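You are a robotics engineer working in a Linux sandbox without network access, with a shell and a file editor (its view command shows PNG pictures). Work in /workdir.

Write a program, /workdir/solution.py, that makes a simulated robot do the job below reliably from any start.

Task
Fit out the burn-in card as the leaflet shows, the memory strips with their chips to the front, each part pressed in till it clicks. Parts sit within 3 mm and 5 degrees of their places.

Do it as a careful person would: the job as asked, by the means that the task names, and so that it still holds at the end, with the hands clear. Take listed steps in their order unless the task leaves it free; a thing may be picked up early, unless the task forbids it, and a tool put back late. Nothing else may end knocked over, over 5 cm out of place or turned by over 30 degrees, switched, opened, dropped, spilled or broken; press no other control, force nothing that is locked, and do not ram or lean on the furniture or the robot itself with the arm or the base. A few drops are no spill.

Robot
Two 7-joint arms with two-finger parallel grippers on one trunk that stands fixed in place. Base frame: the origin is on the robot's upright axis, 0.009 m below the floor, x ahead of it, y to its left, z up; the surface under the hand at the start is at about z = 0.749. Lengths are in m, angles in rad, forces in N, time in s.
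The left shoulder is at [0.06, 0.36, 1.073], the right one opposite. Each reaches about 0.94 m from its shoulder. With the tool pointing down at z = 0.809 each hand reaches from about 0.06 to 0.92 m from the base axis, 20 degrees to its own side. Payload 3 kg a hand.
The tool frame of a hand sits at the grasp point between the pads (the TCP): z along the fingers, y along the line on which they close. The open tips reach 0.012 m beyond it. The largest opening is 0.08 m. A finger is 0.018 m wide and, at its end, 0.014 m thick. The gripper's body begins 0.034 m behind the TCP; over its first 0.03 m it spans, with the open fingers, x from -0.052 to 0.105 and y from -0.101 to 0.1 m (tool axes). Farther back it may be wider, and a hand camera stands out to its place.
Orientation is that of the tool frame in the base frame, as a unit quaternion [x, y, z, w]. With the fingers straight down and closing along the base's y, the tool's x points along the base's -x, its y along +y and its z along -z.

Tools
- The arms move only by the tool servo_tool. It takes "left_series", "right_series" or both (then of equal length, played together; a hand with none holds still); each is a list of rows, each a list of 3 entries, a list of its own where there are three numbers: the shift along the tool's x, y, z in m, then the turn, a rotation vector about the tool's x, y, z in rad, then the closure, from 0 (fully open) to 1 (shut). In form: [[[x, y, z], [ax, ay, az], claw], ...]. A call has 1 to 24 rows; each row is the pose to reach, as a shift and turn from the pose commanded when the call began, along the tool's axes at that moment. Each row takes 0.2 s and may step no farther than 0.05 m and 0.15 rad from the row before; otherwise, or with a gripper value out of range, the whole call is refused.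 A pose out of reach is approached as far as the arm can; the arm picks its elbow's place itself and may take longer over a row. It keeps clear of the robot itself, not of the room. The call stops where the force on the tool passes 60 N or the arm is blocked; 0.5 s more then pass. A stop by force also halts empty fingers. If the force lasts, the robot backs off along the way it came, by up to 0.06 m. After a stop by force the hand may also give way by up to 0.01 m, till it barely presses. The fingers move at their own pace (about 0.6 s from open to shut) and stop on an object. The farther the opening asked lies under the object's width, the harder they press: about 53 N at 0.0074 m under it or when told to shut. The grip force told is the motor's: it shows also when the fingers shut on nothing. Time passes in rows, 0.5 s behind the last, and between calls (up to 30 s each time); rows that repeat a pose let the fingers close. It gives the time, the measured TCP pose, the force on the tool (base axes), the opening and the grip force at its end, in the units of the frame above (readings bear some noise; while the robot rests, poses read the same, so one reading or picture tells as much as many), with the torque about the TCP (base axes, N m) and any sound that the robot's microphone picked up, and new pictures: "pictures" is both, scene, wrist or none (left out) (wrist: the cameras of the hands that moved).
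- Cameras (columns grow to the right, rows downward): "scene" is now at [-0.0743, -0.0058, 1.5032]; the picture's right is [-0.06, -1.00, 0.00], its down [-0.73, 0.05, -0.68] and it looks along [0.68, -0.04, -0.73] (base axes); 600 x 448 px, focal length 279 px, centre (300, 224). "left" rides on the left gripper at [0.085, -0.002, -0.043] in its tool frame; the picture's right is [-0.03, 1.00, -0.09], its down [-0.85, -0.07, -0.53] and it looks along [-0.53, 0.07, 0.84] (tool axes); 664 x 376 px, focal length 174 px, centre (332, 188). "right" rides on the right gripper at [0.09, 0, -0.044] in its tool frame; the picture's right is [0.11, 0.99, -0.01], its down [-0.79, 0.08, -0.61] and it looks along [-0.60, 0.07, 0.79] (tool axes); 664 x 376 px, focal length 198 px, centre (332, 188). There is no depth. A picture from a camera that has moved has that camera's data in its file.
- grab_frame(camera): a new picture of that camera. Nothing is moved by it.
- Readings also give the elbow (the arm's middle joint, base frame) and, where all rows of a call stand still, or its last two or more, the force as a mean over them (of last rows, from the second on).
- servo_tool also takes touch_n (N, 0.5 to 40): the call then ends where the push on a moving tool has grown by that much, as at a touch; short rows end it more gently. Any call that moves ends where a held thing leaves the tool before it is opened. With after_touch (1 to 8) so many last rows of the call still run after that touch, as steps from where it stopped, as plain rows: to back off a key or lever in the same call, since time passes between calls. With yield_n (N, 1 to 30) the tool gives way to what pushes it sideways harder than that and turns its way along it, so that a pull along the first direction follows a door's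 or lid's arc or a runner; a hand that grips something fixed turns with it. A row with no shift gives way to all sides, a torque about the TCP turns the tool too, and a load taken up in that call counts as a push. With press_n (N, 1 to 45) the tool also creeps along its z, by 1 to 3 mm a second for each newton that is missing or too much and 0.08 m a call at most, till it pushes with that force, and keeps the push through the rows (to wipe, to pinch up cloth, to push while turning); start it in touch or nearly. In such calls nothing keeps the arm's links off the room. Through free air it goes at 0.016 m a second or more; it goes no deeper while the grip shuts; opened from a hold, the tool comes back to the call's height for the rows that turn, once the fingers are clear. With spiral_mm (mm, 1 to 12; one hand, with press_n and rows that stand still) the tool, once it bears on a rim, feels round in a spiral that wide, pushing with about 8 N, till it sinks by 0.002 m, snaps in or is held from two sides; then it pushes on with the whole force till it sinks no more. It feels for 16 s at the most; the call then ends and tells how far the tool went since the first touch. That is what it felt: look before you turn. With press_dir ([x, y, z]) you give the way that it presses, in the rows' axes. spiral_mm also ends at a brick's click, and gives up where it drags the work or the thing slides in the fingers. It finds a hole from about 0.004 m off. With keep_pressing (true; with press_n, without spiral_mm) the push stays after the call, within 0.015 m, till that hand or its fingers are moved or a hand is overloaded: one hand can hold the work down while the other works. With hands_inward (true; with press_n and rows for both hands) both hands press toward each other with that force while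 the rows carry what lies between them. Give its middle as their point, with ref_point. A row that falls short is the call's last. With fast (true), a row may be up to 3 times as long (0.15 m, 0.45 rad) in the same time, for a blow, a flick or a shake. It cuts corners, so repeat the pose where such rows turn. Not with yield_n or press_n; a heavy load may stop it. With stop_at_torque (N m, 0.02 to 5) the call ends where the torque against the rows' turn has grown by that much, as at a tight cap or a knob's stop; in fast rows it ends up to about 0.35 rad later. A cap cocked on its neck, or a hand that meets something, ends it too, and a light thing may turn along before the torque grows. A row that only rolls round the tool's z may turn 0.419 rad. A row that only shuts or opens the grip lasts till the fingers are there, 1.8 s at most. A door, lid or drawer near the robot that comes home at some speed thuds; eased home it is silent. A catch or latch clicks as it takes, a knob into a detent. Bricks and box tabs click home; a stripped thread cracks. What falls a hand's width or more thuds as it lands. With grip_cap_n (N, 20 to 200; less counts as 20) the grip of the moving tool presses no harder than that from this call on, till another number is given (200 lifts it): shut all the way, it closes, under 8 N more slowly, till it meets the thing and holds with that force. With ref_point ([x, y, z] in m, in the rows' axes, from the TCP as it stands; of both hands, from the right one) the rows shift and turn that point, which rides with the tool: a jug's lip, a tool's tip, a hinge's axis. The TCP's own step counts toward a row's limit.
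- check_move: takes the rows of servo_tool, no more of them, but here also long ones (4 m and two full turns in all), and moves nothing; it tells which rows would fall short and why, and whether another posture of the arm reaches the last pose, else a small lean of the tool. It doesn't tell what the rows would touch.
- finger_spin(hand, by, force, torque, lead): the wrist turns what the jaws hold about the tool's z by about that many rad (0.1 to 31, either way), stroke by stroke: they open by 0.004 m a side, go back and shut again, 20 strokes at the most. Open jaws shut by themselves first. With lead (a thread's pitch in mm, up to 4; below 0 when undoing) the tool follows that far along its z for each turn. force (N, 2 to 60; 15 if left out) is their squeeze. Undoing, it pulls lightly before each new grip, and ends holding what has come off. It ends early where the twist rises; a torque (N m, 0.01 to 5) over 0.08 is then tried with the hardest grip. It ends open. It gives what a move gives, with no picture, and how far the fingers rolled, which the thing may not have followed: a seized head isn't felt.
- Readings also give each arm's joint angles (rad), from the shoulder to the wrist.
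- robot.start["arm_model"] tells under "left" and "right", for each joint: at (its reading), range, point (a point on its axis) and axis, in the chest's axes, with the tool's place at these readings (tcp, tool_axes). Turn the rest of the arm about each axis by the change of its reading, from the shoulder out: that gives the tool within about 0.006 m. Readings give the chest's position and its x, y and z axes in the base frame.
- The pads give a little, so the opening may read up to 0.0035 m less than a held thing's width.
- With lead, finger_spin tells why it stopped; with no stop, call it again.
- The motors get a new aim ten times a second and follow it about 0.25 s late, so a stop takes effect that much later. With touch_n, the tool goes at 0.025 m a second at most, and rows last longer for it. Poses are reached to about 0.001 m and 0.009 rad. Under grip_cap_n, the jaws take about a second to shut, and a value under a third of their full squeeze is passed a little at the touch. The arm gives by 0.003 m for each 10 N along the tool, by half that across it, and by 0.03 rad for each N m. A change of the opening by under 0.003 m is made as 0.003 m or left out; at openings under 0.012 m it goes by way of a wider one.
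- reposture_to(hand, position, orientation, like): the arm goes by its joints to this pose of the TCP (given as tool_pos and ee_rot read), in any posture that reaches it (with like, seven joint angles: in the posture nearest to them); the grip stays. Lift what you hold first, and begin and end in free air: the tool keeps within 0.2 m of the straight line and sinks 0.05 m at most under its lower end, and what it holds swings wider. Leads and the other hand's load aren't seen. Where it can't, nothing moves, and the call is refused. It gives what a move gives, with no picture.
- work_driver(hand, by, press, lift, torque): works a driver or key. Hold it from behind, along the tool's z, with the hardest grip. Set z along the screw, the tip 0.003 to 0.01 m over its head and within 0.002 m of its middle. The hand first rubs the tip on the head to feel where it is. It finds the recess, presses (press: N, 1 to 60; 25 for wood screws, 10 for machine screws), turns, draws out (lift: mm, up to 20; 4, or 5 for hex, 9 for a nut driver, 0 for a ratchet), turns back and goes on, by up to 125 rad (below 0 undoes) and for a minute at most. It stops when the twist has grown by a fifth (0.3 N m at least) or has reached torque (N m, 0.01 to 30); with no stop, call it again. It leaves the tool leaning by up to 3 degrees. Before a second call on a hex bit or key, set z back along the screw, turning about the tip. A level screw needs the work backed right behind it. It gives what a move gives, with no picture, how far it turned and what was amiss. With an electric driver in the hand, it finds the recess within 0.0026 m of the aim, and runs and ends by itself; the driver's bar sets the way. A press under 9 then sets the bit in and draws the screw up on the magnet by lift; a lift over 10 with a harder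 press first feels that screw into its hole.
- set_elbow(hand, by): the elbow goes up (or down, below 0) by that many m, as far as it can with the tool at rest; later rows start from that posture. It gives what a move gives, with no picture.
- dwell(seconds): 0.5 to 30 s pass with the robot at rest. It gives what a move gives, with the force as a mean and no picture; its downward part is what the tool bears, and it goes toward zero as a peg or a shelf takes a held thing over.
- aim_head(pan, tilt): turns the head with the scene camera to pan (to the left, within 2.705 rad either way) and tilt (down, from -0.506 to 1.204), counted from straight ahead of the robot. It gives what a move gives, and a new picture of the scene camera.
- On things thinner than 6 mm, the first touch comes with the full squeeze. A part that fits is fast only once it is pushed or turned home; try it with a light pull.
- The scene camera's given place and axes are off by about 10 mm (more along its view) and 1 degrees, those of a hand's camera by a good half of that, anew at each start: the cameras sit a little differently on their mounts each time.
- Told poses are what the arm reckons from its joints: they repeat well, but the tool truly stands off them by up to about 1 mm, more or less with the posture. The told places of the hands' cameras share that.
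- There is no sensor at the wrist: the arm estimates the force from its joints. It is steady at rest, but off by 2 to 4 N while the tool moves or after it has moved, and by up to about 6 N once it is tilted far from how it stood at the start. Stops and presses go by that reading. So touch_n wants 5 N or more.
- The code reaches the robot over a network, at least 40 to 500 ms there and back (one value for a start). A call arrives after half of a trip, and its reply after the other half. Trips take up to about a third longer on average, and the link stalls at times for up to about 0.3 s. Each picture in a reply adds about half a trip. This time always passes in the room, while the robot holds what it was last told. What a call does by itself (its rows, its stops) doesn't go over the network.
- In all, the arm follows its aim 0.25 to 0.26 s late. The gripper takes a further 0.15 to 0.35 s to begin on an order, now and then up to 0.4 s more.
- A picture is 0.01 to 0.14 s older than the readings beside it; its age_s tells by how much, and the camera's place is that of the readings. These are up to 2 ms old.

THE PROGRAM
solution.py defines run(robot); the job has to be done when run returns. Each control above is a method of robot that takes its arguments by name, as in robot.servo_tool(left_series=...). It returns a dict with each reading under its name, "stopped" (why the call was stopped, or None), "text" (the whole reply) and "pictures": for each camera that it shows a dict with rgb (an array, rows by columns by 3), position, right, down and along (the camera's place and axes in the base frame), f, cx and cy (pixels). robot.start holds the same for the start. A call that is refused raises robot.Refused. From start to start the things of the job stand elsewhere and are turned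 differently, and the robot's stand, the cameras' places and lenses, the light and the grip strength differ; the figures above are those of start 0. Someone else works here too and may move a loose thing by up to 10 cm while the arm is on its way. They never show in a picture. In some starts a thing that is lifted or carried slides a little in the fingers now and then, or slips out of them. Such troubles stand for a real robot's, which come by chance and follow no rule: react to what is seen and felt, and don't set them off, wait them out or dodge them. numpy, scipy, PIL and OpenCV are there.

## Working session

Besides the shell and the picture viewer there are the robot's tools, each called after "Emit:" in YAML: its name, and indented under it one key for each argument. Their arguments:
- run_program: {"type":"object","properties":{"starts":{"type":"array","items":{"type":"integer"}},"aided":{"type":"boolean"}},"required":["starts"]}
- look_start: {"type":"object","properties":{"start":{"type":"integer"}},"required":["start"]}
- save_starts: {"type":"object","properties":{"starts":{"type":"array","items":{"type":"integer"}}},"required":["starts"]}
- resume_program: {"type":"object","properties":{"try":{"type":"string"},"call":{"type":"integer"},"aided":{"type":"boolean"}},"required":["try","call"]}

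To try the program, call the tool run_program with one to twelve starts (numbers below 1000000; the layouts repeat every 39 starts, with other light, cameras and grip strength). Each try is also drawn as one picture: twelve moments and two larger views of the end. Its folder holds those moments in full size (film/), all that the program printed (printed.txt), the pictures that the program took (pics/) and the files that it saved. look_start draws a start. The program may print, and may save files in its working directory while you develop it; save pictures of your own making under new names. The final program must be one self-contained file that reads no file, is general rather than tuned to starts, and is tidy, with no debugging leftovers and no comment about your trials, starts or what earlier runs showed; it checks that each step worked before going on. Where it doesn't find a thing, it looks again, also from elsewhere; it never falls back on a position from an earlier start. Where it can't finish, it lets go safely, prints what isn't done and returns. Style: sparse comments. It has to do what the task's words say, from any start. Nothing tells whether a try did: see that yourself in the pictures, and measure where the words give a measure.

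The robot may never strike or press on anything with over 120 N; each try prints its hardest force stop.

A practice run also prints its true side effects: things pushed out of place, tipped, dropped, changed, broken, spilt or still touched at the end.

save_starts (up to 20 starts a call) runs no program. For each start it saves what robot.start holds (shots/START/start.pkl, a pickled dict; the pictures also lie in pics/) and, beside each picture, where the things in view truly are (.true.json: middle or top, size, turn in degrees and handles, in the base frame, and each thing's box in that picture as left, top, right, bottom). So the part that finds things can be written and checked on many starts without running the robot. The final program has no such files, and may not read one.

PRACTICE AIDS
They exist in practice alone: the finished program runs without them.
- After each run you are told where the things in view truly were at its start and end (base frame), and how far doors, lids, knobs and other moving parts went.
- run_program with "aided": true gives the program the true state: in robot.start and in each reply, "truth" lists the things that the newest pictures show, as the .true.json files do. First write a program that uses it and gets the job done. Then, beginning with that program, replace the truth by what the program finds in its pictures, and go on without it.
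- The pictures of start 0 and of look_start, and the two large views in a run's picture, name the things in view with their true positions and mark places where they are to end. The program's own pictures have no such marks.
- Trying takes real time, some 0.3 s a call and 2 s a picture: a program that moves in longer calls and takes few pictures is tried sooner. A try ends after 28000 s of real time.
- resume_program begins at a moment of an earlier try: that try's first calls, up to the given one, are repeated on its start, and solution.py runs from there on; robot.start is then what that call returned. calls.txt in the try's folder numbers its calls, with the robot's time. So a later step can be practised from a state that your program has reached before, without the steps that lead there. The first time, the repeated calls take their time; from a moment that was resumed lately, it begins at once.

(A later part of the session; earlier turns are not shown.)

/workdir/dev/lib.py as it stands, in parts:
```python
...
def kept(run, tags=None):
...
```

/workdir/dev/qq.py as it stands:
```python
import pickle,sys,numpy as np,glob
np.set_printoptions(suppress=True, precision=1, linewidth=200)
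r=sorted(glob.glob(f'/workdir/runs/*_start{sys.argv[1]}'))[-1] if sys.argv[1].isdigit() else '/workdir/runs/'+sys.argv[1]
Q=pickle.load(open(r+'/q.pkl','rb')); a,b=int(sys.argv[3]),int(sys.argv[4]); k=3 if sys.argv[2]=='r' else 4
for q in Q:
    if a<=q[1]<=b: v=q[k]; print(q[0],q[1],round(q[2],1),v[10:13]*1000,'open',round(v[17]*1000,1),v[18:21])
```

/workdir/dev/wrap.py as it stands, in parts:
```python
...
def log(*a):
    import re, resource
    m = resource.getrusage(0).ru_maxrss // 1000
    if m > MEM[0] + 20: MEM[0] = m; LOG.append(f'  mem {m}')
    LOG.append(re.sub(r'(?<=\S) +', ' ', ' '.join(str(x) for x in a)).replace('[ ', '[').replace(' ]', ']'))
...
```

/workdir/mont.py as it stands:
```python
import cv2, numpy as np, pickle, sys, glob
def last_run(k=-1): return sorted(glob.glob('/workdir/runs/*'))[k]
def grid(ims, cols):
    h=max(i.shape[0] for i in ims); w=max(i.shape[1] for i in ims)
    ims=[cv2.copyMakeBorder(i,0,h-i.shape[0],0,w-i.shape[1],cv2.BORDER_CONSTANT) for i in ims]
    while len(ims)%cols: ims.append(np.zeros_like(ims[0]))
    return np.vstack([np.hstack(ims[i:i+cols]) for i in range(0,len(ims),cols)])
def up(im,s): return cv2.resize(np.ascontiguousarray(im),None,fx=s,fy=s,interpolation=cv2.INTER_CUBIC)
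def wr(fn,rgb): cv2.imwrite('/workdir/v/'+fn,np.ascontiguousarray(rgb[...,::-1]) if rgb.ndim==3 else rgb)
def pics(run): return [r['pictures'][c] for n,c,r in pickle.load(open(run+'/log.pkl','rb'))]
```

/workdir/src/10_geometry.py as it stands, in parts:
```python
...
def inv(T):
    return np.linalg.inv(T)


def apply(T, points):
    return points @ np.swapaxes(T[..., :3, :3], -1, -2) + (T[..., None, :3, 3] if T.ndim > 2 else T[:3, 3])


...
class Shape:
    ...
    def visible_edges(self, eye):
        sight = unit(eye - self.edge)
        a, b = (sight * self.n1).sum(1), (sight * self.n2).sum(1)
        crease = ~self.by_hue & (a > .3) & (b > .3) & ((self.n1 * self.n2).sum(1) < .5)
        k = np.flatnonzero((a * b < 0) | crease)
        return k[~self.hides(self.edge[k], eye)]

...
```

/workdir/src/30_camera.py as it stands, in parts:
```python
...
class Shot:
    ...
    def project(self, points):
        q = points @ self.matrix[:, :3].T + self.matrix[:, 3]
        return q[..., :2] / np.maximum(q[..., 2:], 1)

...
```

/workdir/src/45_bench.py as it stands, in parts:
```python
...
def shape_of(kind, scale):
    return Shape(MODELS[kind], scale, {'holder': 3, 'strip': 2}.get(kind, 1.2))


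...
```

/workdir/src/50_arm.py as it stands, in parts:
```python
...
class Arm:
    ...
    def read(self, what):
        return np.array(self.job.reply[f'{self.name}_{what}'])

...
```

Emit:
run_program:
  starts: [39,51,52,53]
  aided: true

```text
start 39: the program ran to its end; ended at 3305 s after 1920 calls; force stops 0; side effects: none; picture: runs/031_start39/film.png
truly, at the start (base frame, m): memory strip middle [0.664, 0.273, 0.771], turned -159.0 degrees; memory strip middle [0.672, 0.251, 0.771], turned -159.0 degrees; memory strip middle [0.681, 0.228, 0.771], turned -159.0 degrees; memory strip middle [0.689, 0.206, 0.771], turned -159.0 degrees; flash carrier middle [0.51, -0.148, 0.76], turned 131.0 degrees; flash carrier middle [0.805, -0.007, 0.76], turned 112.0 degrees; heat sink middle [0.514, 0.044, 0.76], turned 142.0 degrees; orange relay middle [0.557, -0.293, 0.757], turned -146.0 degrees; blade fuse middle [0.63, -0.259, 0.751], turned -171.0 degrees; blade fuse middle [0.471, -0.032, 0.751], turned 144.0 degrees; bias link middle [0.778, -0.24, 0.754], turned 98.0 degrees; bias link middle [0.612, -0.144, 0.76], turned 146.0 degrees; round sensor middle [0.575, 0.392, 0.77], turned -82.0 degrees; cube sensor middle [0.583, 0.339, 0.767], turned -82.0 degrees; clamp thumb nut middle [0.642, 0.345, 0.764], turned -82.0 degrees; clamp thumb nut middle [0.634, 0.402, 0.764], turned -82.0 degrees
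truly, at the end (base frame, m): memory strip middle [0.693, 0.054, 0.781], turned -91.0 degrees; memory strip middle [0.668, 0.054, 0.78], turned -91.0 degrees; memory strip middle [0.742, 0.053, 0.78], turned -91.0 degrees; memory strip middle [0.717, 0.054, 0.78], turned -91.0 degrees; flash carrier middle [0.622, 0.059, 0.776], turned 89.0 degrees; flash carrier middle [0.623, 0.109, 0.776], turned -91.0 degrees; heat sink middle [0.621, 0.01, 0.776], turned 89.0 degrees; orange relay middle [0.731, -0.051, 0.779], turned -91.0 degrees; blade fuse middle [0.667, -0.05, 0.774], turned 89.0 degrees; blade fuse middle [0.694, -0.05, 0.774], turned 89.0 degrees; bias link middle [0.636, -0.043, 0.777], turned 89.0 degrees; bias link middle [0.609, -0.043, 0.777], turned -90.0 degrees; socket thumb nut middle [0.608, -0.531, 0.809], turned -82.0 degrees; pressure plate middle [0.603, -0.496, 0.798], turned -82.0 degrees; guide frame middle [0.603, -0.496, 0.784], turned -82.0 degrees; new contact block middle [0.603, -0.496, 0.771], turned -82.0 degrees
fitted 12 calls 1914 pics 528 mem 663 cpu 285 ['it slipped out of the fingers', 'it slipped out of the fingers', 'it slipped out of the fingers', 'it has to be laid in the open first', 'it slipped out of the fingers', 'it slipped out of the fingers', 'it slipped out of the fingers']

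start 51: the program ran to its end; ended at 3215 s after 2128 calls; force stops 0; side effects: none; picture: runs/031_start51/film.png
truly, at the start (base frame, m): memory strip middle [0.676, 0.298, 0.762], turned -11.0 degrees; memory strip middle [0.671, 0.275, 0.762], turned -11.0 degrees; memory strip middle [0.666, 0.251, 0.762], turned -11.0 degrees; memory strip middle [0.662, 0.228, 0.762], turned -11.0 degrees; flash carrier middle [0.804, 0.095, 0.752], turned 45.0 degrees; flash carrier middle [0.817, 0.012, 0.752], turned 78.0 degrees; heat sink middle [0.842, -0.174, 0.752], turned 134.0 degrees; orange relay middle [0.719, -0.181, 0.755], turned -170.0 degrees; blade fuse middle [0.546, 0.028, 0.743], turned -139.0 degrees; blade fuse middle [0.6, -0.253, 0.743], turned 8.0 degrees; bias link middle [0.833, -0.044, 0.745], turned -53.0 degrees; bias link middle [0.495, -0.031, 0.745], turned -34.0 degrees; socket thumb nut middle [0.658, -0.407, 0.801], turned -66.0 degrees; scorched contact block middle [0.674, -0.304, 0.754], turned -83.0 degrees; spare part pad middle [0.674, -0.304, 0.743], turned -83.0 degrees; pressure plate middle [0.673, -0.44, 0.789], turned -66.0 degrees
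truly, at the end (base frame, m): memory strip middle [0.672, 0.077, 0.772], turned -84.0 degrees; memory strip middle [0.697, 0.079, 0.773], turned -84.0 degrees; memory strip middle [0.722, 0.082, 0.772], turned -84.0 degrees; memory strip middle [0.746, 0.085, 0.772], turned -84.0 degrees; flash carrier middle [0.62, 0.125, 0.767], turned -83.0 degrees; flash carrier middle [0.626, 0.075, 0.767], turned -84.0 degrees; heat sink middle [0.631, 0.026, 0.767], turned -84.0 degrees; orange relay middle [0.748, -0.021, 0.771], turned 97.0 degrees; blade fuse middle [0.711, -0.025, 0.766], turned 96.0 degrees; blade fuse middle [0.684, -0.028, 0.766], turned 96.0 degrees; bias link middle [0.625, -0.028, 0.768], turned 95.0 degrees; bias link middle [0.653, -0.025, 0.768], turned 96.0 degrees; fixture plate middle [0.547, 0.583, 0.793], turned -32.0 degrees; socket thumb nut middle [0.688, -0.473, 0.801], turned -66.0 degrees; pressure plate middle [0.673, -0.44, 0.789], turned -66.0 degrees; guide frame middle [0.673, -0.44, 0.775], turned -66.0 degrees
fitted 12 calls 2123 pics 613 mem 627 cpu 327 ['it slipped out of the fingers', 'it slipped out of the fingers', 'something is in the way of the fingers', 'it slipped out of the fingers', "it wasn't found where a hand can take it", 'it has to be laid in the open first', 'it slipped out of the fingers', 'it has to be laid in the open first']

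start 52: the program ran to its end; ended at 2762 s after 1701 calls; force stops 1, the hardest at 75 N; side effects: none; picture: runs/031_start52/film.png
truly, at the start (base frame, m): memory strip middle [0.539, 0.289, 0.76], turned -178.0 degrees; memory strip middle [0.54, 0.265, 0.76], turned -178.0 degrees; memory strip middle [0.541, 0.241, 0.76], turned -178.0 degrees; memory strip middle [0.542, 0.216, 0.76], turned 2.0 degrees; flash carrier middle [0.445, 0.123, 0.749], turned -170.0 degrees; flash carrier middle [0.763, 0.093, 0.749], turned -130.0 degrees; heat sink middle [0.585, -0.094, 0.755], turned 123.0 degrees; orange relay middle [0.766, -0.011, 0.746], turned -103.0 degrees; blade fuse middle [0.773, -0.066, 0.741], turned 115.0 degrees; blade fuse middle [0.72, -0.252, 0.741], turned 110.0 degrees; bias link middle [0.846, -0.198, 0.743], turned -137.0 degrees; bias link middle [0.481, -0.125, 0.743], turned 158.0 degrees; plug holder middle [0.638, -0.134, 0.746], turned -88.0 degrees; scorched contact block middle [0.589, -0.3, 0.753], turned -88.0 degrees; spare part pad middle [0.589, -0.3, 0.741], turned -88.0 degrees; memory strip holder middle [0.54, 0.252, 0.747], turned -88.0 degrees
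truly, at the end (base frame, m): memory strip middle [0.655, 0.087, 0.77], turned -92.0 degrees; memory strip middle [0.631, 0.088, 0.77], turned -93.0 degrees; memory strip middle [0.606, 0.088, 0.769], turned -92.0 degrees; memory strip middle [0.68, 0.085, 0.77], turned -92.0 degrees; flash carrier middle [0.562, 0.144, 0.765], turned -92.0 degrees; flash carrier middle [0.56, 0.094, 0.765], turned 88.0 degrees; heat sink middle [0.558, 0.045, 0.765], turned 88.0 degrees; orange relay middle [0.666, -0.018, 0.768], turned 88.0 degrees; blade fuse middle [0.602, -0.015, 0.763], turned 88.0 degrees; blade fuse middle [0.629, -0.016, 0.763], turned 88.0 degrees; bias link middle [0.572, -0.008, 0.766], turned 87.0 degrees; bias link middle [0.544, -0.007, 0.766], turned 87.0 degrees; clamp thumb nut middle [0.57, 0.447, 0.753], turned -85.0 degrees; socket thumb nut middle [0.659, -0.512, 0.807], turned -100.0 degrees; spacer sleeve middle [0.629, 0.451, 0.779], turned -85.0 degrees; fixture plate middle [0.523, 0.596, 0.791], turned -58.0 degrees
fitted 12 calls 1697 pics 466 mem 649 cpu 254 ['it slipped out of the fingers', 'it slipped out of the fingers', 'it was moved', 'it has to be laid in the open first', 'it slipped out of the fingers', 'it has to be laid in the open first', 'it slipped out of the fingers', 'it has to be laid in the open first']

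start 53: the program ran to its end; ended at 3540 s after 2100 calls; force stops 0; side effects: none; picture: runs/031_start53/film.png
truly, at the start (base frame, m): memory strip middle [0.755, 0.323, 0.753], turned -169.0 degrees; memory strip middle [0.76, 0.3, 0.753], turned -169.0 degrees; memory strip middle [0.764, 0.276, 0.753], turned -169.0 degrees; memory strip middle [0.768, 0.253, 0.753], turned -169.0 degrees; flash carrier middle [0.885, -0.135, 0.743], turned 62.0 degrees; flash carrier middle [0.579, -0.22, 0.743], turned -90.0 degrees; heat sink middle [0.842, -0.226, 0.743], turned -144.0 degrees; orange relay middle [0.675, -0.126, 0.746], turned -71.0 degrees; blade fuse middle [0.781, -0.219, 0.734], turned -167.0 degrees; blade fuse middle [0.568, -0.156, 0.734], turned 136.0 degrees; bias link middle [0.729, -0.209, 0.736], turned 159.0 degrees; bias link middle [0.701, -0.078, 0.742], turned 27.0 degrees; scorched contact block middle [0.719, -0.312, 0.745], turned -134.0 degrees; spare part pad middle [0.719, -0.312, 0.735]; socket thumb nut middle [0.726, -0.437, 0.79], turned -72.0 degrees; plug holder middle [0.72, -0.126, 0.739], turned -92.0 degrees
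truly, at the end (base frame, m): memory strip middle [0.842, 0.367, 0.748], turned -177.0 degrees; memory strip middle [0.465, 0.055, 0.733], turned 55.0 degrees; memory strip middle [0.771, 0.089, 0.763], turned -93.0 degrees; memory strip middle [0.746, 0.091, 0.763], turned -93.0 degrees; flash carrier middle [0.65, 0.099, 0.758], turned 87.0 degrees; flash carrier middle [0.652, 0.149, 0.758], turned -93.0 degrees; heat sink middle [0.648, 0.05, 0.758], turned 87.0 degrees; orange relay middle [0.756, -0.015, 0.762], turned -93.0 degrees; blade fuse middle [0.692, -0.011, 0.757], turned -93.0 degrees; blade fuse middle [0.718, -0.013, 0.757], turned 87.0 degrees; bias link middle [0.633, -0.003, 0.759], turned 87.0 degrees; bias link middle [0.661, -0.004, 0.759], turned -93.0 degrees; fixture plate middle [0.611, 0.578, 0.792], turned -83.0 degrees; clamp thumb nut middle [0.646, 0.425, 0.748], turned -72.0 degrees; spacer sleeve middle [0.704, 0.443, 0.773], turned -72.0 degrees; socket thumb nut middle [0.726, -0.437, 0.79], turned -72.0 degrees
fitted 11 calls 2095 pics 570 mem 688 cpu 395 ['its holder came along with it', 'it slipped out of the fingers', 'the fingers missed it', 'it had to be drawn into the open first', 'it had to be drawn into the open first', 'it had to be drawn into the open first', 'it had to be drawn into the open first', 'it had to be drawn into the open first']
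```

```bash
cd /workdir; grep -c "lost at" runs/031*/log.txt; grep -v "push\|track\|^holder\|reposture\|   ->\|mem\|taker" runs/031_start53/log.txt | sed -n '/^strip/,/^relay (83, 60, 7.3) t [12][0-9][0-9][0-9]/p' | cut -c1-140 | head -150
```

```text
runs/031_start39/log.txt:6
runs/031_start51/log.txt:6
runs/031_start52/log.txt:4
runs/031_start53/log.txt:5
strip (-22, 70, 8.1) t 193.2
  strip [0.9 0.2 -2.1 -0. -0. 0.4] 0.59 off [0.2 0.2 -0.3] yaw 0 tilt 1/0
  strip [-0.2 -0.2 -2.1 -0. -0. 0.3] 0.6 off [0.6 0.2 -0.3] yaw 0 tilt 1/0
  strip [0.2 -0.4 -2.1 -0. -0. 0.2] 0.55 off [0.3 -0.6 -0.4] yaw 0 tilt 1/0
  strip [0.8 -0.2 -2.1 -0. -0. 0.3] 0.65 off [-0.2 0.3 -0.3] yaw 0 tilt 1/0
  rack [761.63 286.95] 0.75
  pick left 1.8 w 2 tilt 10 grip [-1.94 0. 11.03] off [0.2 0.2 -0.3] yaw 0 tilt 1/0
  confirm [0.16 -0.24 -0.02 0.02] 0.54
  down False 0.0 [0.2 -2.1 0.5]
  closed 2.4 2.2 42.7 [0.4 -2.2 0.1]
  change 0.0
  seat cost [0.89]
  touch (0, 0) [-0.3 0.1 4.9 -0. -0.2 0.1] [1.7 -4.9 -1.6] off [-0.3 0.2 0.] yaw -0 tilt 2/0
  heard snap
  pressed True [-0.1 0. 0.1 -0.1 -0.1 0.1]
  fitted off [-0.6 0.4 -0.1] yaw -0 tilt 2/0
strip (-22, 45, 8.1) t 306.1
  strip [-0.5 -0.8 -2.2 0. -0. -0.] 0.65 off [0.6 -0.4 -0.3] yaw -0 tilt 1/0
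  strip [-0.7 -0.8 -2.1 0. -0. 0.1] 0.56 off [0.1 -1. -0.3] yaw -0 tilt 1/0
  strip [0.7 -0.2 -2.2 -0. -0. 0.] 0.73 off [0.3 0.3 -0.3] yaw -0 tilt 1/0
  rack [761.82 286.9] 0.77
  pick left 1.0 w 2 tilt 0 grip [0. 0. 10.] off [0.3 0.3 -0.3] yaw -0 tilt 1/0
  confirm [0.13 0.22 0.01 -0.21] 0.63
  down False 0.0 [0.2 -1. 1.3]
  closed 2.4 2.2 42.0 [-0.1 -0.4 1.3]
  change 0.0556
TROUBLE its holder came along with it
strip (-22, 45, 8.1) t 371.2
  strip [-0.2 0.1 -2.1 -0. -0. 0.3] 0.6 off [-0.1 -0.4 -0.3] yaw -1 tilt 1/0
  strip [-0.1 -0.2 -2.1 -0. -0. 0.3] 0.58 off [0.7 -0.3 -0.3] yaw -1 tilt 1/0
  strip [0.5 -0.8 -0.2 -0. -0. 0.4] 0.68 off [0.4 -0.3 -0.2] yaw -1 tilt 4/0
  rack [761.61 287.97] 0.83
  pick left 3.0 w 2 tilt 10 grip [-1.94 0. 11.03] off [0.7 -0.3 -0.3] yaw -1 tilt 1/0
  confirm [-0.11 -0.06 0.02 -0.03] 0.51
  down False 0.0 [1.6 -0.4 1.2]
  closed 2.4 2.2 41.7 [1.4 0. 1.1]
  change 0.0
  seat cost [0.92]
  lost at [760. 269. 823.]
TROUBLE it slipped out of the fingers
strip (-22, 45, 8.1) t 435.9
  strip [-0.2 0.1 -2.3 -0. -0. 0.2] 0.67 off [-0. -0.1 -0.2] yaw -0 tilt 2/0
  strip [-0.2 1.4 -2.1 -0. 0. -179.8] 0.4 off [0.1 0.5 -0.3] yaw -0 tilt 4/0
  rack [761.54 289.15] 0.71
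  locate [758.75 307.66 753.92] 0.73 off [0.2 -0.6 -1.9] yaw 0 tilt 20/21
  pick left 5.5 w 2 tilt 23 grip [2.78 0. 15.76] off [0.2 -0.6 -1.9] yaw 0 tilt 20/21
  confirm [0.14 0. -0. -0.04] 0.52
  down False 0.0 [0.8 -4.1 5.]
  closed 2.4 5.0 42.1 [0.2 -3.3 5.2]
TROUBLE the fingers missed it
strip (-22, 45, 8.1) t 602.1
  strip [0.1 0.7 -2.1 -0. 0. -0.3] 0.73 off [-0.5 -0.2 -0.3] yaw 0 tilt 4/0
  strip [0.6 4.2 -2.2 -0. -0. 179.9] 0.57 off [0.4 -2.3 -0.3] yaw -0 tilt 4/0
  rack [760.68 294.18] 0.7
  locate [721.83 185.95 761.92] 0.37 off [45.2 74. -8.9] yaw 13 tilt 4/145
  pick left 4.5 w 2 tilt 0 grip [-10. 0. 10.] off [-0.5 -0.2 -0.3] yaw 0 tilt 4/0
  confirm [0.05 0.11 0. 0.24] 0.52
  down False 0.0 [1. -0.6 1.7]
  closed 2.4 2.0 42.3 [0.2 0.3 2.]
  change 0.0198
  seat cost [1.67]
  touch (0, 0) [0.8 0.4 4.9 0.1 0.5 -0.4] [-3.7 -1.8 0.9] off [-0.3 -0.3 0.2] yaw 0 tilt 1/1
  heard snap
  pressed True [0.7 0.4 -0.1 -0.1 0.6 -0.4]
  fitted off [0.3 0.1 0.1] yaw -0 tilt 1/0
strip (-22, 20, 8.1) t 692.2
  strip [-0.8 -0.5 -0.1 -0. -0. 0.2] 0.62 off [0.5 -0.4 -0.3] yaw -0 tilt 4/0
  rack [759.98 295.8] 0.66
  locate [755.07 324.9 748.52] 0.69 off [0.9 -0.8 -0.6] yaw -0 tilt 46/47
  pick left 22.1 rough [53.91 10.89 0.] w 0 tilt 0 grip [-21.95 11.18 22.52] off [0.9 -0.8 -0.6] yaw -0 tilt 46/47
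  confirm [0.65 -0.15 0.14 0.03] 0.64
  drag 0.539577699866868 [0.1 -0.6 1.9]
  dragged [0.25 0.84 -2.8] [-2.6 -1.1 7.5]
TROUBLE it had to be drawn into the open first
strip (-22, 20, 8.1) t 757.8
  strip [0.2 -0.4 -2.2 0. -0. 0.] 0.54 off [0.6 -0.5 -0.2] yaw -0 tilt 4/0
  strip [-0.1 0.7 -0.8 -0. -0. 0.1] 0.38 off [0.7 -9.6 1.3] yaw -0 tilt 46/0
  rack [806.27 305.83] 0.78
  locate [806.08 335.24 749.08] 0.84 off [-0.1 -0.2 -1.2] yaw -0 tilt 46/48
  pick left 22.1 rough [-54.76 -5.17 0.] w 0 tilt 0 grip [-22.02 11.26 22.52] off [-0.1 -0.2 -1.2] yaw -0 tilt 46/48
  confirm [-0.26 -0. 0.11 0.01] 0.66
  drag -0.3220433938828364 [-0.3 -0.7 2.3]
  dragged [-2.03 -0.33 -2.7] [3.2 0.2 5.8]
TROUBLE it had to be drawn into the open first
strip (-22, 20, 8.1) t 826.9
  strip [-0.6 0.4 -2. -0. -0. -0.5] 0.68 off [0.5 -0.1 -0.4] yaw -0 tilt 4/0
  strip [-0.4 0.5 -3. 0. 0. 0.] 0.44 off [2. -10.3 3.6] yaw -1 tilt 46/0
  rack [762.02 301.76] 0.75
  locate [755.2 330.16 747.96] 0.69 off [0.8 -0.1 -0.] yaw -1 tilt 46/48
  pick left 23.5 rough [54.23 9.17 0.] w 0 tilt 0 grip [-0.1 11.3 22.52] off [0.8 -0.1 -0.] yaw -1 tilt 46/48
  confirm [-0.23 -0.31 0.01 -0.13] 0.55
  drag 0.9952051412733454 [1.9 -0.8 2.5]
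  dragged [-0.09 0.27 -2.8] [-3.5 -1. 7.1]
TROUBLE it had to be drawn into the open first
strip (-22, 20, 8.1) t 890.4
  strip [0.9 -0.6 -0.1 0. -0. -0.1] 0.61 off [0.6 -0.2 -0.3] yaw 0 tilt 4/0
  strip [0.6 0.6 -1.5 -0. 0. 0.2] 0.42 off [1.2 -9.7 2.1] yaw 0 tilt 46/0
  rack [810.47 309.51] 0.76
  locate [807.16 338.75 749.01] 0.82 off [-0.2 -0.7 -1.1] yaw 0 tilt 46/48
  pick left 23.7 rough [54.61 6.5 0.] w 0 tilt 0 grip [21.96 11.26 22.49] off [-0.2 -0.7 -1.1] yaw 0 tilt 46/48
  confirm [-0.15 0.04 -0.01 -0.] 0.61
  drag -0.16561028841408643 [1.2 -0.1 2.7]
  dragged [0.05 -0.05 -2.8] [-4.2 -1.3 8.5]
TROUBLE it had to be drawn into the open first
strip (-22, 20, 8.1) t 956.0
  strip [0.3 0. -2.2 -0. 0. 0.1] 0.67 off [0.4 0.2 -0.3] yaw -0 tilt 4/0
  rack [843.2 311.28] 0.67
  locate [846.9 340.65 748.45] 0.65 off [0.1 -0.6 -0.5] yaw -0 tilt 46/48
  pick left 23.2 rough [-55. -0.11 0.] w 0 tilt 0 grip [0.08 11.36 22.36] off [0.1 -0.6 -0.5] yaw -0 tilt 46/48
  confirm [-0.03 0.09 0.15 -0.16] 0.6
  drag 0.32673590299202715 [0.7 -0.8 1.4]
  dragged [-2.13 -0.3 -3.] [3.5 -1.6 6.4]
TROUBLE it had to be drawn into the open first
strip (-22, 20, 8.1) t 1015.5
  strip [0.3 -0.3 -0.1 -0. -0. 0.4] 0.67 off [0.5 -0.3 -0.3] yaw -0 tilt 4/0
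  strip [0.4 2.3 -1. 0. -0. 1.] 0.38 off [1.1 -8.6 1.6] yaw -1 tilt 46/0
  rack [796.12 312.58] 0.77
  locate [794.54 342.05 749.15] 0.83 off [0.5 -1. -1.2] yaw -0 tilt 46/48
  pick left 24.2 rough [54.86 3.98 0.] w 0 tilt 0 grip [21.97 9.31 24.67] off [0.5 -1. -1.2] yaw -0 tilt 46/48
  confirm [0.01 -0.03 0.02 -0.03] 0.7
  drag -0.3261327493517001 [1.3 -1.9 2.9]
  dragged [0.27 -0.82 -2.9] [-6.4 1.1 8.7]
TROUBLE it had to be drawn into the open first
strip (-22, 20, 8.1) t 1083.6
  strip [-0.3 -0.4 -2.1 0. -0. 0.1] 0.6 off [0.3 -0.6 -0.3] yaw -0 tilt 4/0
  rack [843.35 315.88] 0.74
  locate [845.43 344.99 748.94] 0.69 off [0.6 0.1 -1.] yaw -0 tilt 46/48
  pick left 26.0 rough [-55. -0.1 0.] w 0 tilt 0 grip [21.98 9. 24.52] off [0.6 0.1 -1.] yaw -0 tilt 46/48
  confirm [0.34 0.28 0.12 -0.08] 0.82
  drag 0.27228033658570894 [0.5 -1.6 2.6]
  dragged [-1.9 -0.38 -2.7] [3.2 -1.2 5.8]
TROUBLE it had to be drawn into the open first
strip (-22, 20, 8.1) t 1145.6
  strip [0.8 0.1 -0. 0. -0. 0.2] 0.64 off [0.6 -0.3 -0.4] yaw -0 tilt 4/0
  strip [-1.2 0. -2.5 0. -0. 0.3] 0.42 off [-0. -10.4 3.1] yaw -0 tilt 46/0
  rack [792.88 317.02] 0.75
  locate [792.45 346.45 748.76] 0.81 off [0.5 -0.4 -0.8] yaw -0 tilt 46/48
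  pick left 24.6 rough [-54.91 -3.08 0.] w 0 tilt 0 grip [0.02 9.34 24.62] off [0.5 -0.4 -0.8] yaw -0 tilt 46/48
  confirm [-0.59 -0.12 0.04 -0.08] 0.53
  drag 0.3893945943983681 [1.1 -1.8 0.7]
  dragged [-2.44 0.42 -2.9] [3. -0.2 6.9]
TROUBLE it had to be drawn into the open first
strip (-22, 20, 8.1) t 1211.9
  strip [0.6 0.2 -2. 0. -0. -0.3] 0.6 off [0.3 -0.4 -0.4] yaw 1 tilt 4/0
  strip [0.3 0.4 -2.7 0. -0. 1.5] 0.38 off [2.4 -10.5 3.3] yaw -1 tilt 46/0
  rack [748.78 314.16] 0.76
  locate [743.69 342.73 748.74] 0.77 off [0.3 -0.7 -0.8] yaw 0 tilt 46/48
  pick left 22.8 rough [54.22 9.25 0.] w 0 tilt 0 grip [0.15 11.41 22.44] off [0.3 -0.7 -0.8] yaw 0 tilt 46/48
  confirm [-0.49 0.26 -0.03 -0.03] 0.52
  drag 0.03775885221079989 [1. -1.1 3.3]
```

```bash
cd /workdir; F="push\|track\|^holder\|reposture\|   ->\|mem\|taker\|^  strip\|leads"; grep -v "$F" runs/031_start52/log.txt | grep -B8 -A4 "limit at" | cut -c1-150; echo; grep -v "$F" runs/031_start52/log.txt | grep -B4 -A7 "was moved" | cut -c1-150; echo; grep -v "$F" runs/031_start51/log.txt | grep -B5 -A7 "in the way" | cut -c1-150;  echo; grep -v "$F" runs/031_start51/log.txt | grep -B10 -A8 "wasn't found" | cut -c1-150; grep -h TROUBLE runs/031*/log.txt | sort | uniq -c
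```

```text
  seat cost [0.82 inf]
  touch (0, 0) [-0. -0.3 5.9 -0.4 -0.2 -0.] [-1. -0.1 -0.9] off [0.9 -0.8 -1.6] yaw 0 tilt 3/0
  touch (0, -1.2) [-1. -0.7 6.2 -0.4 -0.2 -0.] [0.1 0.4 -0.7] off [0.9 -0.4 -1.9] yaw 0 tilt 3/0
  touch (0, 1.2) [1. -1.1 7.1 -0.4 -0.2 -0.] [-1.4 0. -0.7] off [0.9 -1. -1.8] yaw 0 tilt 3/0
  touch (1.2, 0) [0.2 -2.3 7.3 -0.4 -0.2 -0.] [-1.2 0.7 -0.4] off [1.7 -0.8 -2.] yaw 0 tilt 3/0
  touch (-1.2, 0) [-0.5 0. 5.1 -0.4 -0.2 -0.] [-0.5 0. -0.8] off [1.4 -0.1 -1.8] yaw 0 tilt 3/0
  touch (0, 0) [-0. -0.3 5.8 -0.4 -0.2 -0.] [-0.8 -0.8 -0.3] off [0.9 -0.8 -1.5] yaw 0 tilt 3/0
  heard snap
! left [622. -11. 758.] stopped in row 1 (left hand): the force on the tool passed its limit at 75 N (the readings are from after the stop); the comma
  pressed True [-1.2 1. 1.5 -0.5 -0.8 0.2]
  fitted off [0.9 -0.1 -0.7] yaw 0 tilt 0/0
fuse (83, -5, 7.8) t 1639.6
  locate [775.17 -63.98 741.3] 0.68 off [0.8 -0.6 -0.1] yaw -0 tilt 87/87

relay (83, 60, 7.3) t 1130.5
  locate [586.36 63.43 764.08] 0.6 off [-2.3 -4.8 -0.5] yaw 88 tilt 90/78
  pick left 9.2 w 23 tilt 22 grip [0. -14.97 1.42] off [-2.3 -4.8 -0.5] yaw 88 tilt 90/78
  confirm [-0.84 -0.71 0.15 -0.19] 0.23
TROUBLE it was moved
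relay (83, 60, 7.3) t 1257.7
  locate [585.37 62.86 764.27] 0.47 off [1.6 -3.9 1.7] yaw 87 tilt 90/0
  locate [585.36 62.84 764.04] 0.62 off [1.4 -0.9 -1.] yaw -0 tilt 90/89
  pick right 15.1 rough w 31 tilt 0 grip [-2.89 -7.52 -2.76] off [1.4 -0.9 -1.] yaw -0 tilt 90/89
  confirm [0.69 0.29 -0.04 0.18] 0.34
  down False 0.0 [1.4 1. 1.1]
  closed 30.6 27.5 66.0 [1.1 0.8 1.2]

strip (-22, -5, 8.1) t 940.2
  rack [667.84 261.68] 0.77
  pick left 5.7 w 2 tilt 0 grip [0. 0. 11.2] off [1.3 0.5 0.1] yaw -0 tilt 4/0
  confirm [-0.09 0.02 -0.01 -0.49] 0.46
  down False 6.8 [-0.4 -2.2 0.]
TROUBLE something is in the way of the fingers
strip (-22, -5, 8.1) t 1076.8
  rack [667.87 261.73] 0.76
  pick left 8.6 w 2 tilt 0 grip [0. 0. 19.] off [1.1 0.4 0.1] yaw -1 tilt 4/0
  confirm [0.07 -0.17 -0.01 -0.58] 0.41
  down False 0.0 [0.5 -2. -0.1]
  closed 2.4 1.6 35.8 [0.3 -2.2 -0.5]
  change 0.0014

  touch (0, 0) [-0.3 0.4 4.4 0. -0.1 0.] [0.6 2.5 6.7] off [1.9 -0.4 -0.1] yaw -2 tilt 18/0
  pressed False [0.6 -0.3 -10.3 -0.1 0.1 -0.]
  lost at [654. -2. 839.]
TROUBLE it slipped out of the fingers
relay (83, 60, 7.3) t 1363.5
  locate [655.81 -11.07 773.57] 0.14 off [66.2 2.1 -9.6] yaw 28 tilt 90/180
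  locate [655.54 -11.01 772.68] 0.16 off [66.5 2. -8.7] yaw 26 tilt 90/180
  locate [642.06 372.58 759.01] 0.27 off [79.1 -382.5 10.7] yaw -59 tilt 90/25
  locate [718.37 -7.22 768.08] 0.46 off [1.2 -0.1 -1.] yaw -2 tilt 90/88
  locate [808.02 95.34 749.81] 0.34 off [-85.1 -104.5 14.3] yaw 3 tilt 90/162
TROUBLE it wasn't found where a hand can take it
relay (83, 60, 7.3) t 1585.7
  locate [816.86 10.38 752.67] 0.38 off [-94.9 -19.4 11.3] yaw -25 tilt 90/180
  locate [639.96 370.71 758.24] 0.29 off [84.4 -378.1 9.8] yaw -77 tilt 90/70
  locate [718.57 -6.96 767.74] 0.5 off [1. -0.3 -0.5] yaw -3 tilt 90/86
  pick left 14.7 rough w 37 tilt 0 grip [3.93 7.16 -2.04] off [1. -0.3 -0.5] yaw -3 tilt 90/86
  confirm [0.23 -0.02 -0.08 -0.61] 0.52
  down True -3.0 [0.2 -1. -0.5]
  closed 36.8 35.1 36.0 [-0.9 -2. 1.6]
     14 TROUBLE it had to be drawn into the open first
      9 TROUBLE it has to be laid in the open first
     21 TROUBLE it slipped out of the fingers
      1 TROUBLE it was moved
      1 TROUBLE it wasn't found where a hand can take it
      1 TROUBLE its holder came along with it
      1 TROUBLE something is in the way of the fingers
      2 TROUBLE the fingers missed it
```

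```bash
cd /workdir; cat > dev/force.py <<'E'
import glob,re,numpy as np,collections
S=collections.defaultdict(list); bad=[]
for f in sorted(glob.glob('runs/02[3-9]*/log.txt')+glob.glob('runs/03*/log.txt')):
    kind=None; P=[]
    for l in open(f).read().split('\n'):
        if re.match(r'^(strip|relay|fuse|flash|sink|link) ',l): kind=l.split()[0]
        if l.startswith('  touch') or l.startswith('  fingertips'): P=[]; h0=float(re.search(r'\[(.*?)\]',l)[1].split()[2]) if 'touch' in l else 99
        m=re.match(r'   push \[.*?\] \[(.*?)\] (\S+)',l)
        if m: P.append((float(m[1].split()[2]),float(m[2])))
        if l.startswith('  pressed'):
            if 'True' in l: S[kind].append((len(P),P[-2] if len(P)>1 else (0,h0),P[-1][1] if P else h0))
            else: bad.append((f[5:16],kind,h0,P))
for k,v in S.items():
    print(k,len(v),np.bincount([n for n,_,_ in v]),'end',np.percentile([e for _,_,e in v],[0,50,100]).round(1))
    for n in range(3,8):
        h=[p[1] for m,p,_ in v if m==n]
        if h: print('   step',n,'height before',np.percentile(h,[0,50,90,100]).round(1))
for b in bad: print(b)
E
python3 dev/force.py
```

```text
strip 133 [29 22 44 28 10] end [-0.6  0.3  3.9]
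   step 3 height before [1.5 3.9 5.4 5.8]
   step 4 height before [0.6 3.4 6.4 6.9]
relay 20 [0 0 5 5 3 7] end [-7.2  0.   1.8]
   step 3 height before [-0.6  0.9  1.4  1.8]
   step 4 height before [0.9 1.3 3.1 3.6]
   step 5 height before [0.5 1.7 2.1 2.5]
fuse 41 [ 0  4 12  9  6 10] end [-5.9  0.5  3.2]
   step 3 height before [0.7 1.9 4.7 6.6]
   step 4 height before [1.3 1.9 3.6 3.8]
   step 5 height before [1.1 2.1 4.4 5.7]
flash 42 [ 0 13  9  5  6  7  2] end [-7.9 -0.2  4.7]
   step 3 height before [0.5 1.4 2.  2.3]
   step 4 height before [0.7 1.  2.1 2.5]
   step 5 height before [-0.6  0.5  1.1  1.4]
   step 6 height before [-0.9  0.1  0.8  1. ]
sink 16 [0 1 4 2 4 5] end [-6.3 -1.2  2.1]
   step 3 height before [1.7 2.8 3.6 3.8]
   step 4 height before [-1.1 -0.9 -0.5 -0.3]
   step 5 height before [-1.2 -0.5 -0.1  0.1]
link 40 [ 7 14  7  8  3  1] end [-1.3  0.6  3.7]
   step 3 height before [0.6 1.6 4.1 6.5]
   step 4 height before [0.2 2.2 4.  4.4]
   step 5 height before [0.3 0.3 0.3 0.3]
('023_start6/', 'sink', 2.1, [(11.0, 2.0), (16.0, 1.0), (20.0, -2.8)])
('023_start7/', 'fuse', 1.5, [(6.0, -0.4), (18.0, -0.4), (25.0, -0.7), (32.0, -0.9), (40.0, -1.0), (47.0, -1.0), (48.0, -1.1)])
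('024_start13', 'relay', 4.2, [(8.0, 3.1), (16.0, 1.5), (26.0, 1.4), (33.0, 1.3), (43.0, 1.2), (45.0, 0.3), (50.0, -0.2)])
('024_start13', 'fuse', 1.3, [(8.0, 1.4), (18.0, 1.3), (28.0, 1.3), (34.0, 1.2), (38.0, 0.2), (47.0, -0.2), (50.0, -0.2)])
('024_start13', 'fuse', 0.1, [(12.0, -0.0), (12.0, -0.0), (34.0, -0.3), (35.0, -0.4), (39.0, -0.7), (53.0, -0.9), (44.0, -0.9)])
('024_start14', 'relay', 11.9, [(8.0, 11.0), (16.0, 10.8), (18.0, 5.6), (8.0, -8.5)])
('024_start14', 'relay', 2.3, [(11.0, 2.2), (18.0, 2.1), (24.0, 2.1), (33.0, 1.9), (40.0, 1.9), (46.0, 1.9), (48.0, 1.9)])
('024_start9/', 'relay', 3.5, [(10.0, 3.3), (17.0, 2.1), (23.0, 0.6), (10.0, -11.9)])
('025_start17', 'strip', 8.3, [(9.0, 7.8), (17.0, 7.6), (28.0, 7.5), (33.0, 7.3), (-5.0, -0.2)])
('025_start17', 'strip', 11.8, [(11.0, 11.7), (18.0, 11.7), (25.0, 11.6), (-3.0, 6.6)])
('027_start46', 'strip', 6.6, [(10.0, 6.5), (17.0, 6.4), (25.0, 6.3), (32.0, 6.3), (39.0, 6.4), (47.0, 6.3), (48.0, 6.3)])
('029_start15', 'link', 7.1, [(13.0, 7.0), (22.0, 6.9), (28.0, 6.7), (36.0, 6.6), (33.0, 1.2), (51.0, 1.1), (48.0, 1.1)])
('029_start17', 'sink', 0.2, [(11.0, 0.1), (19.0, 0.0), (27.0, -0.1), (32.0, -1.0), (36.0, -4.4)])
('029_start19', 'sink', 0.2, [(12.0, -0.1), (20.0, -0.1), (30.0, -0.1), (36.0, -0.1), (42.0, -0.2), (48.0, -0.2), (49.0, -0.2)])
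('030_start49', 'relay', 5.3, [(9.0, 5.2), (21.0, 5.3), (26.0, 5.3), (36.0, 5.3), (41.0, 5.3), (48.0, 5.3), (49.0, 5.3)])
('030_start49', 'fuse', 0.8, [(12.0, 0.7), (19.0, 0.7), (28.0, 0.7), (34.0, 0.7), (43.0, 0.7), (47.0, 0.7), (50.0, 0.7)])
('031_start39', 'strip', 7.8, [(10.0, 7.3), (18.0, 7.3)])
('031_start39', 'strip', 5.3, [(9.0, 5.0), (19.0, 5.0), (26.0, 5.0), (34.0, 5.0), (42.0, 5.0), (46.0, 5.0), (50.0, 5.0)])
('031_start51', 'strip', 8.3, [(11.0, 8.3), (17.0, 8.2)])
('031_start51', 'relay', 4.4, [(11.0, 4.4), (16.0, 4.1), (24.0, 3.6), (29.0, 2.9), (37.0, 0.9), (45.0, 0.6), (33.0, -10.7)])
('031_start51', 'sink', 0.3, [(11.0, 0.2), (20.0, 0.2), (27.0, -0.0), (33.0, -0.7), (37.0, -3.5)])
```

```bash
cd /workdir; n=$(grep -n "down False 6.8" runs/031_start51/log.txt | cut -d: -f1); python3 dev/qq.py 51 l $((n-2)) $n; grep "^cal" runs/031_start51/log.txt; cd dev; cat > t.py <<'E'
from lib import *
ims=[]
for run,pat in (('031_start51','down False 6.8'),('028_start55','down False 6.6')):
    L=open(f'../runs/{run}/log.txt').read().split('\n'); n=sum(l.startswith('  confirm') for l in L[:[pat in l for l in L].index(True)])
    scale,K=kept('../runs/'+run,['confirm']); sh=shape_of('strip',scale)
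    k=K[n-1]; s=k[0][0]; im=up(s.rgb[100:340,252:412],3); T=k[2]; print(T[:3,3],T[:3,1])
    for q in (s.project(apply(T,sh.edge[sh.visible_edges(apply(inv(T),s.eye))]))-[252,100]+.5)*3: cv2.circle(im,(int(q[0]),int(q[1])),0,(255,0,255),-1)
    ims.append(im)
wr('a.png',grid(ims,2))
E
python3 t.py
```

```text
722 133 1064.7 [675.3 295.3 818.6] open 10.1 [ 0.8 -1.  -0.4]
724 134 1065.8 [675.3 295.3 818.7] open 10.1 [ 0.8 -1.  -0.4]
725 134 1068.0 [675.3 295.8 788.6] open 10.1 [ 2.  -1.9 -1.3]
726 134 1070.5 [675.9 295.  780.9] open 10.1 [ 0.5 -1.6 -0.4]
727 134 1072.1 [675.1 295.3 780.6] open 10.1 [ 0.9 -1.   2.1]
728 134 1073.5 [675.3 295.2 780.6] open 10.1 [ 0.4 -1.3  1.4]
729 134 1075.1 [675.7 295.8 780.2] open 10.1 [-0.4 -2.2  0. ]
730 135 1076.8 [674.9 295.8 817.8] open 10.1 [ 0.1 -1.4 -0.7]
cal right 10 [677.04 54.93 754.88] 1.0036 0.58 [-0.86 6.91 4.02 0.62 -0.64 0.4]
cal left 10 [678.02 54.72 755.15] 1.0037 0.67 [5.66 -2.52 2.08 0.26 -0.14 -0.4]
[673.72 295.45 761.9 ] [0.18 0.98 0.  ]
[675.49 279.65 770.83] [-0.02  1.    0.  ]
```

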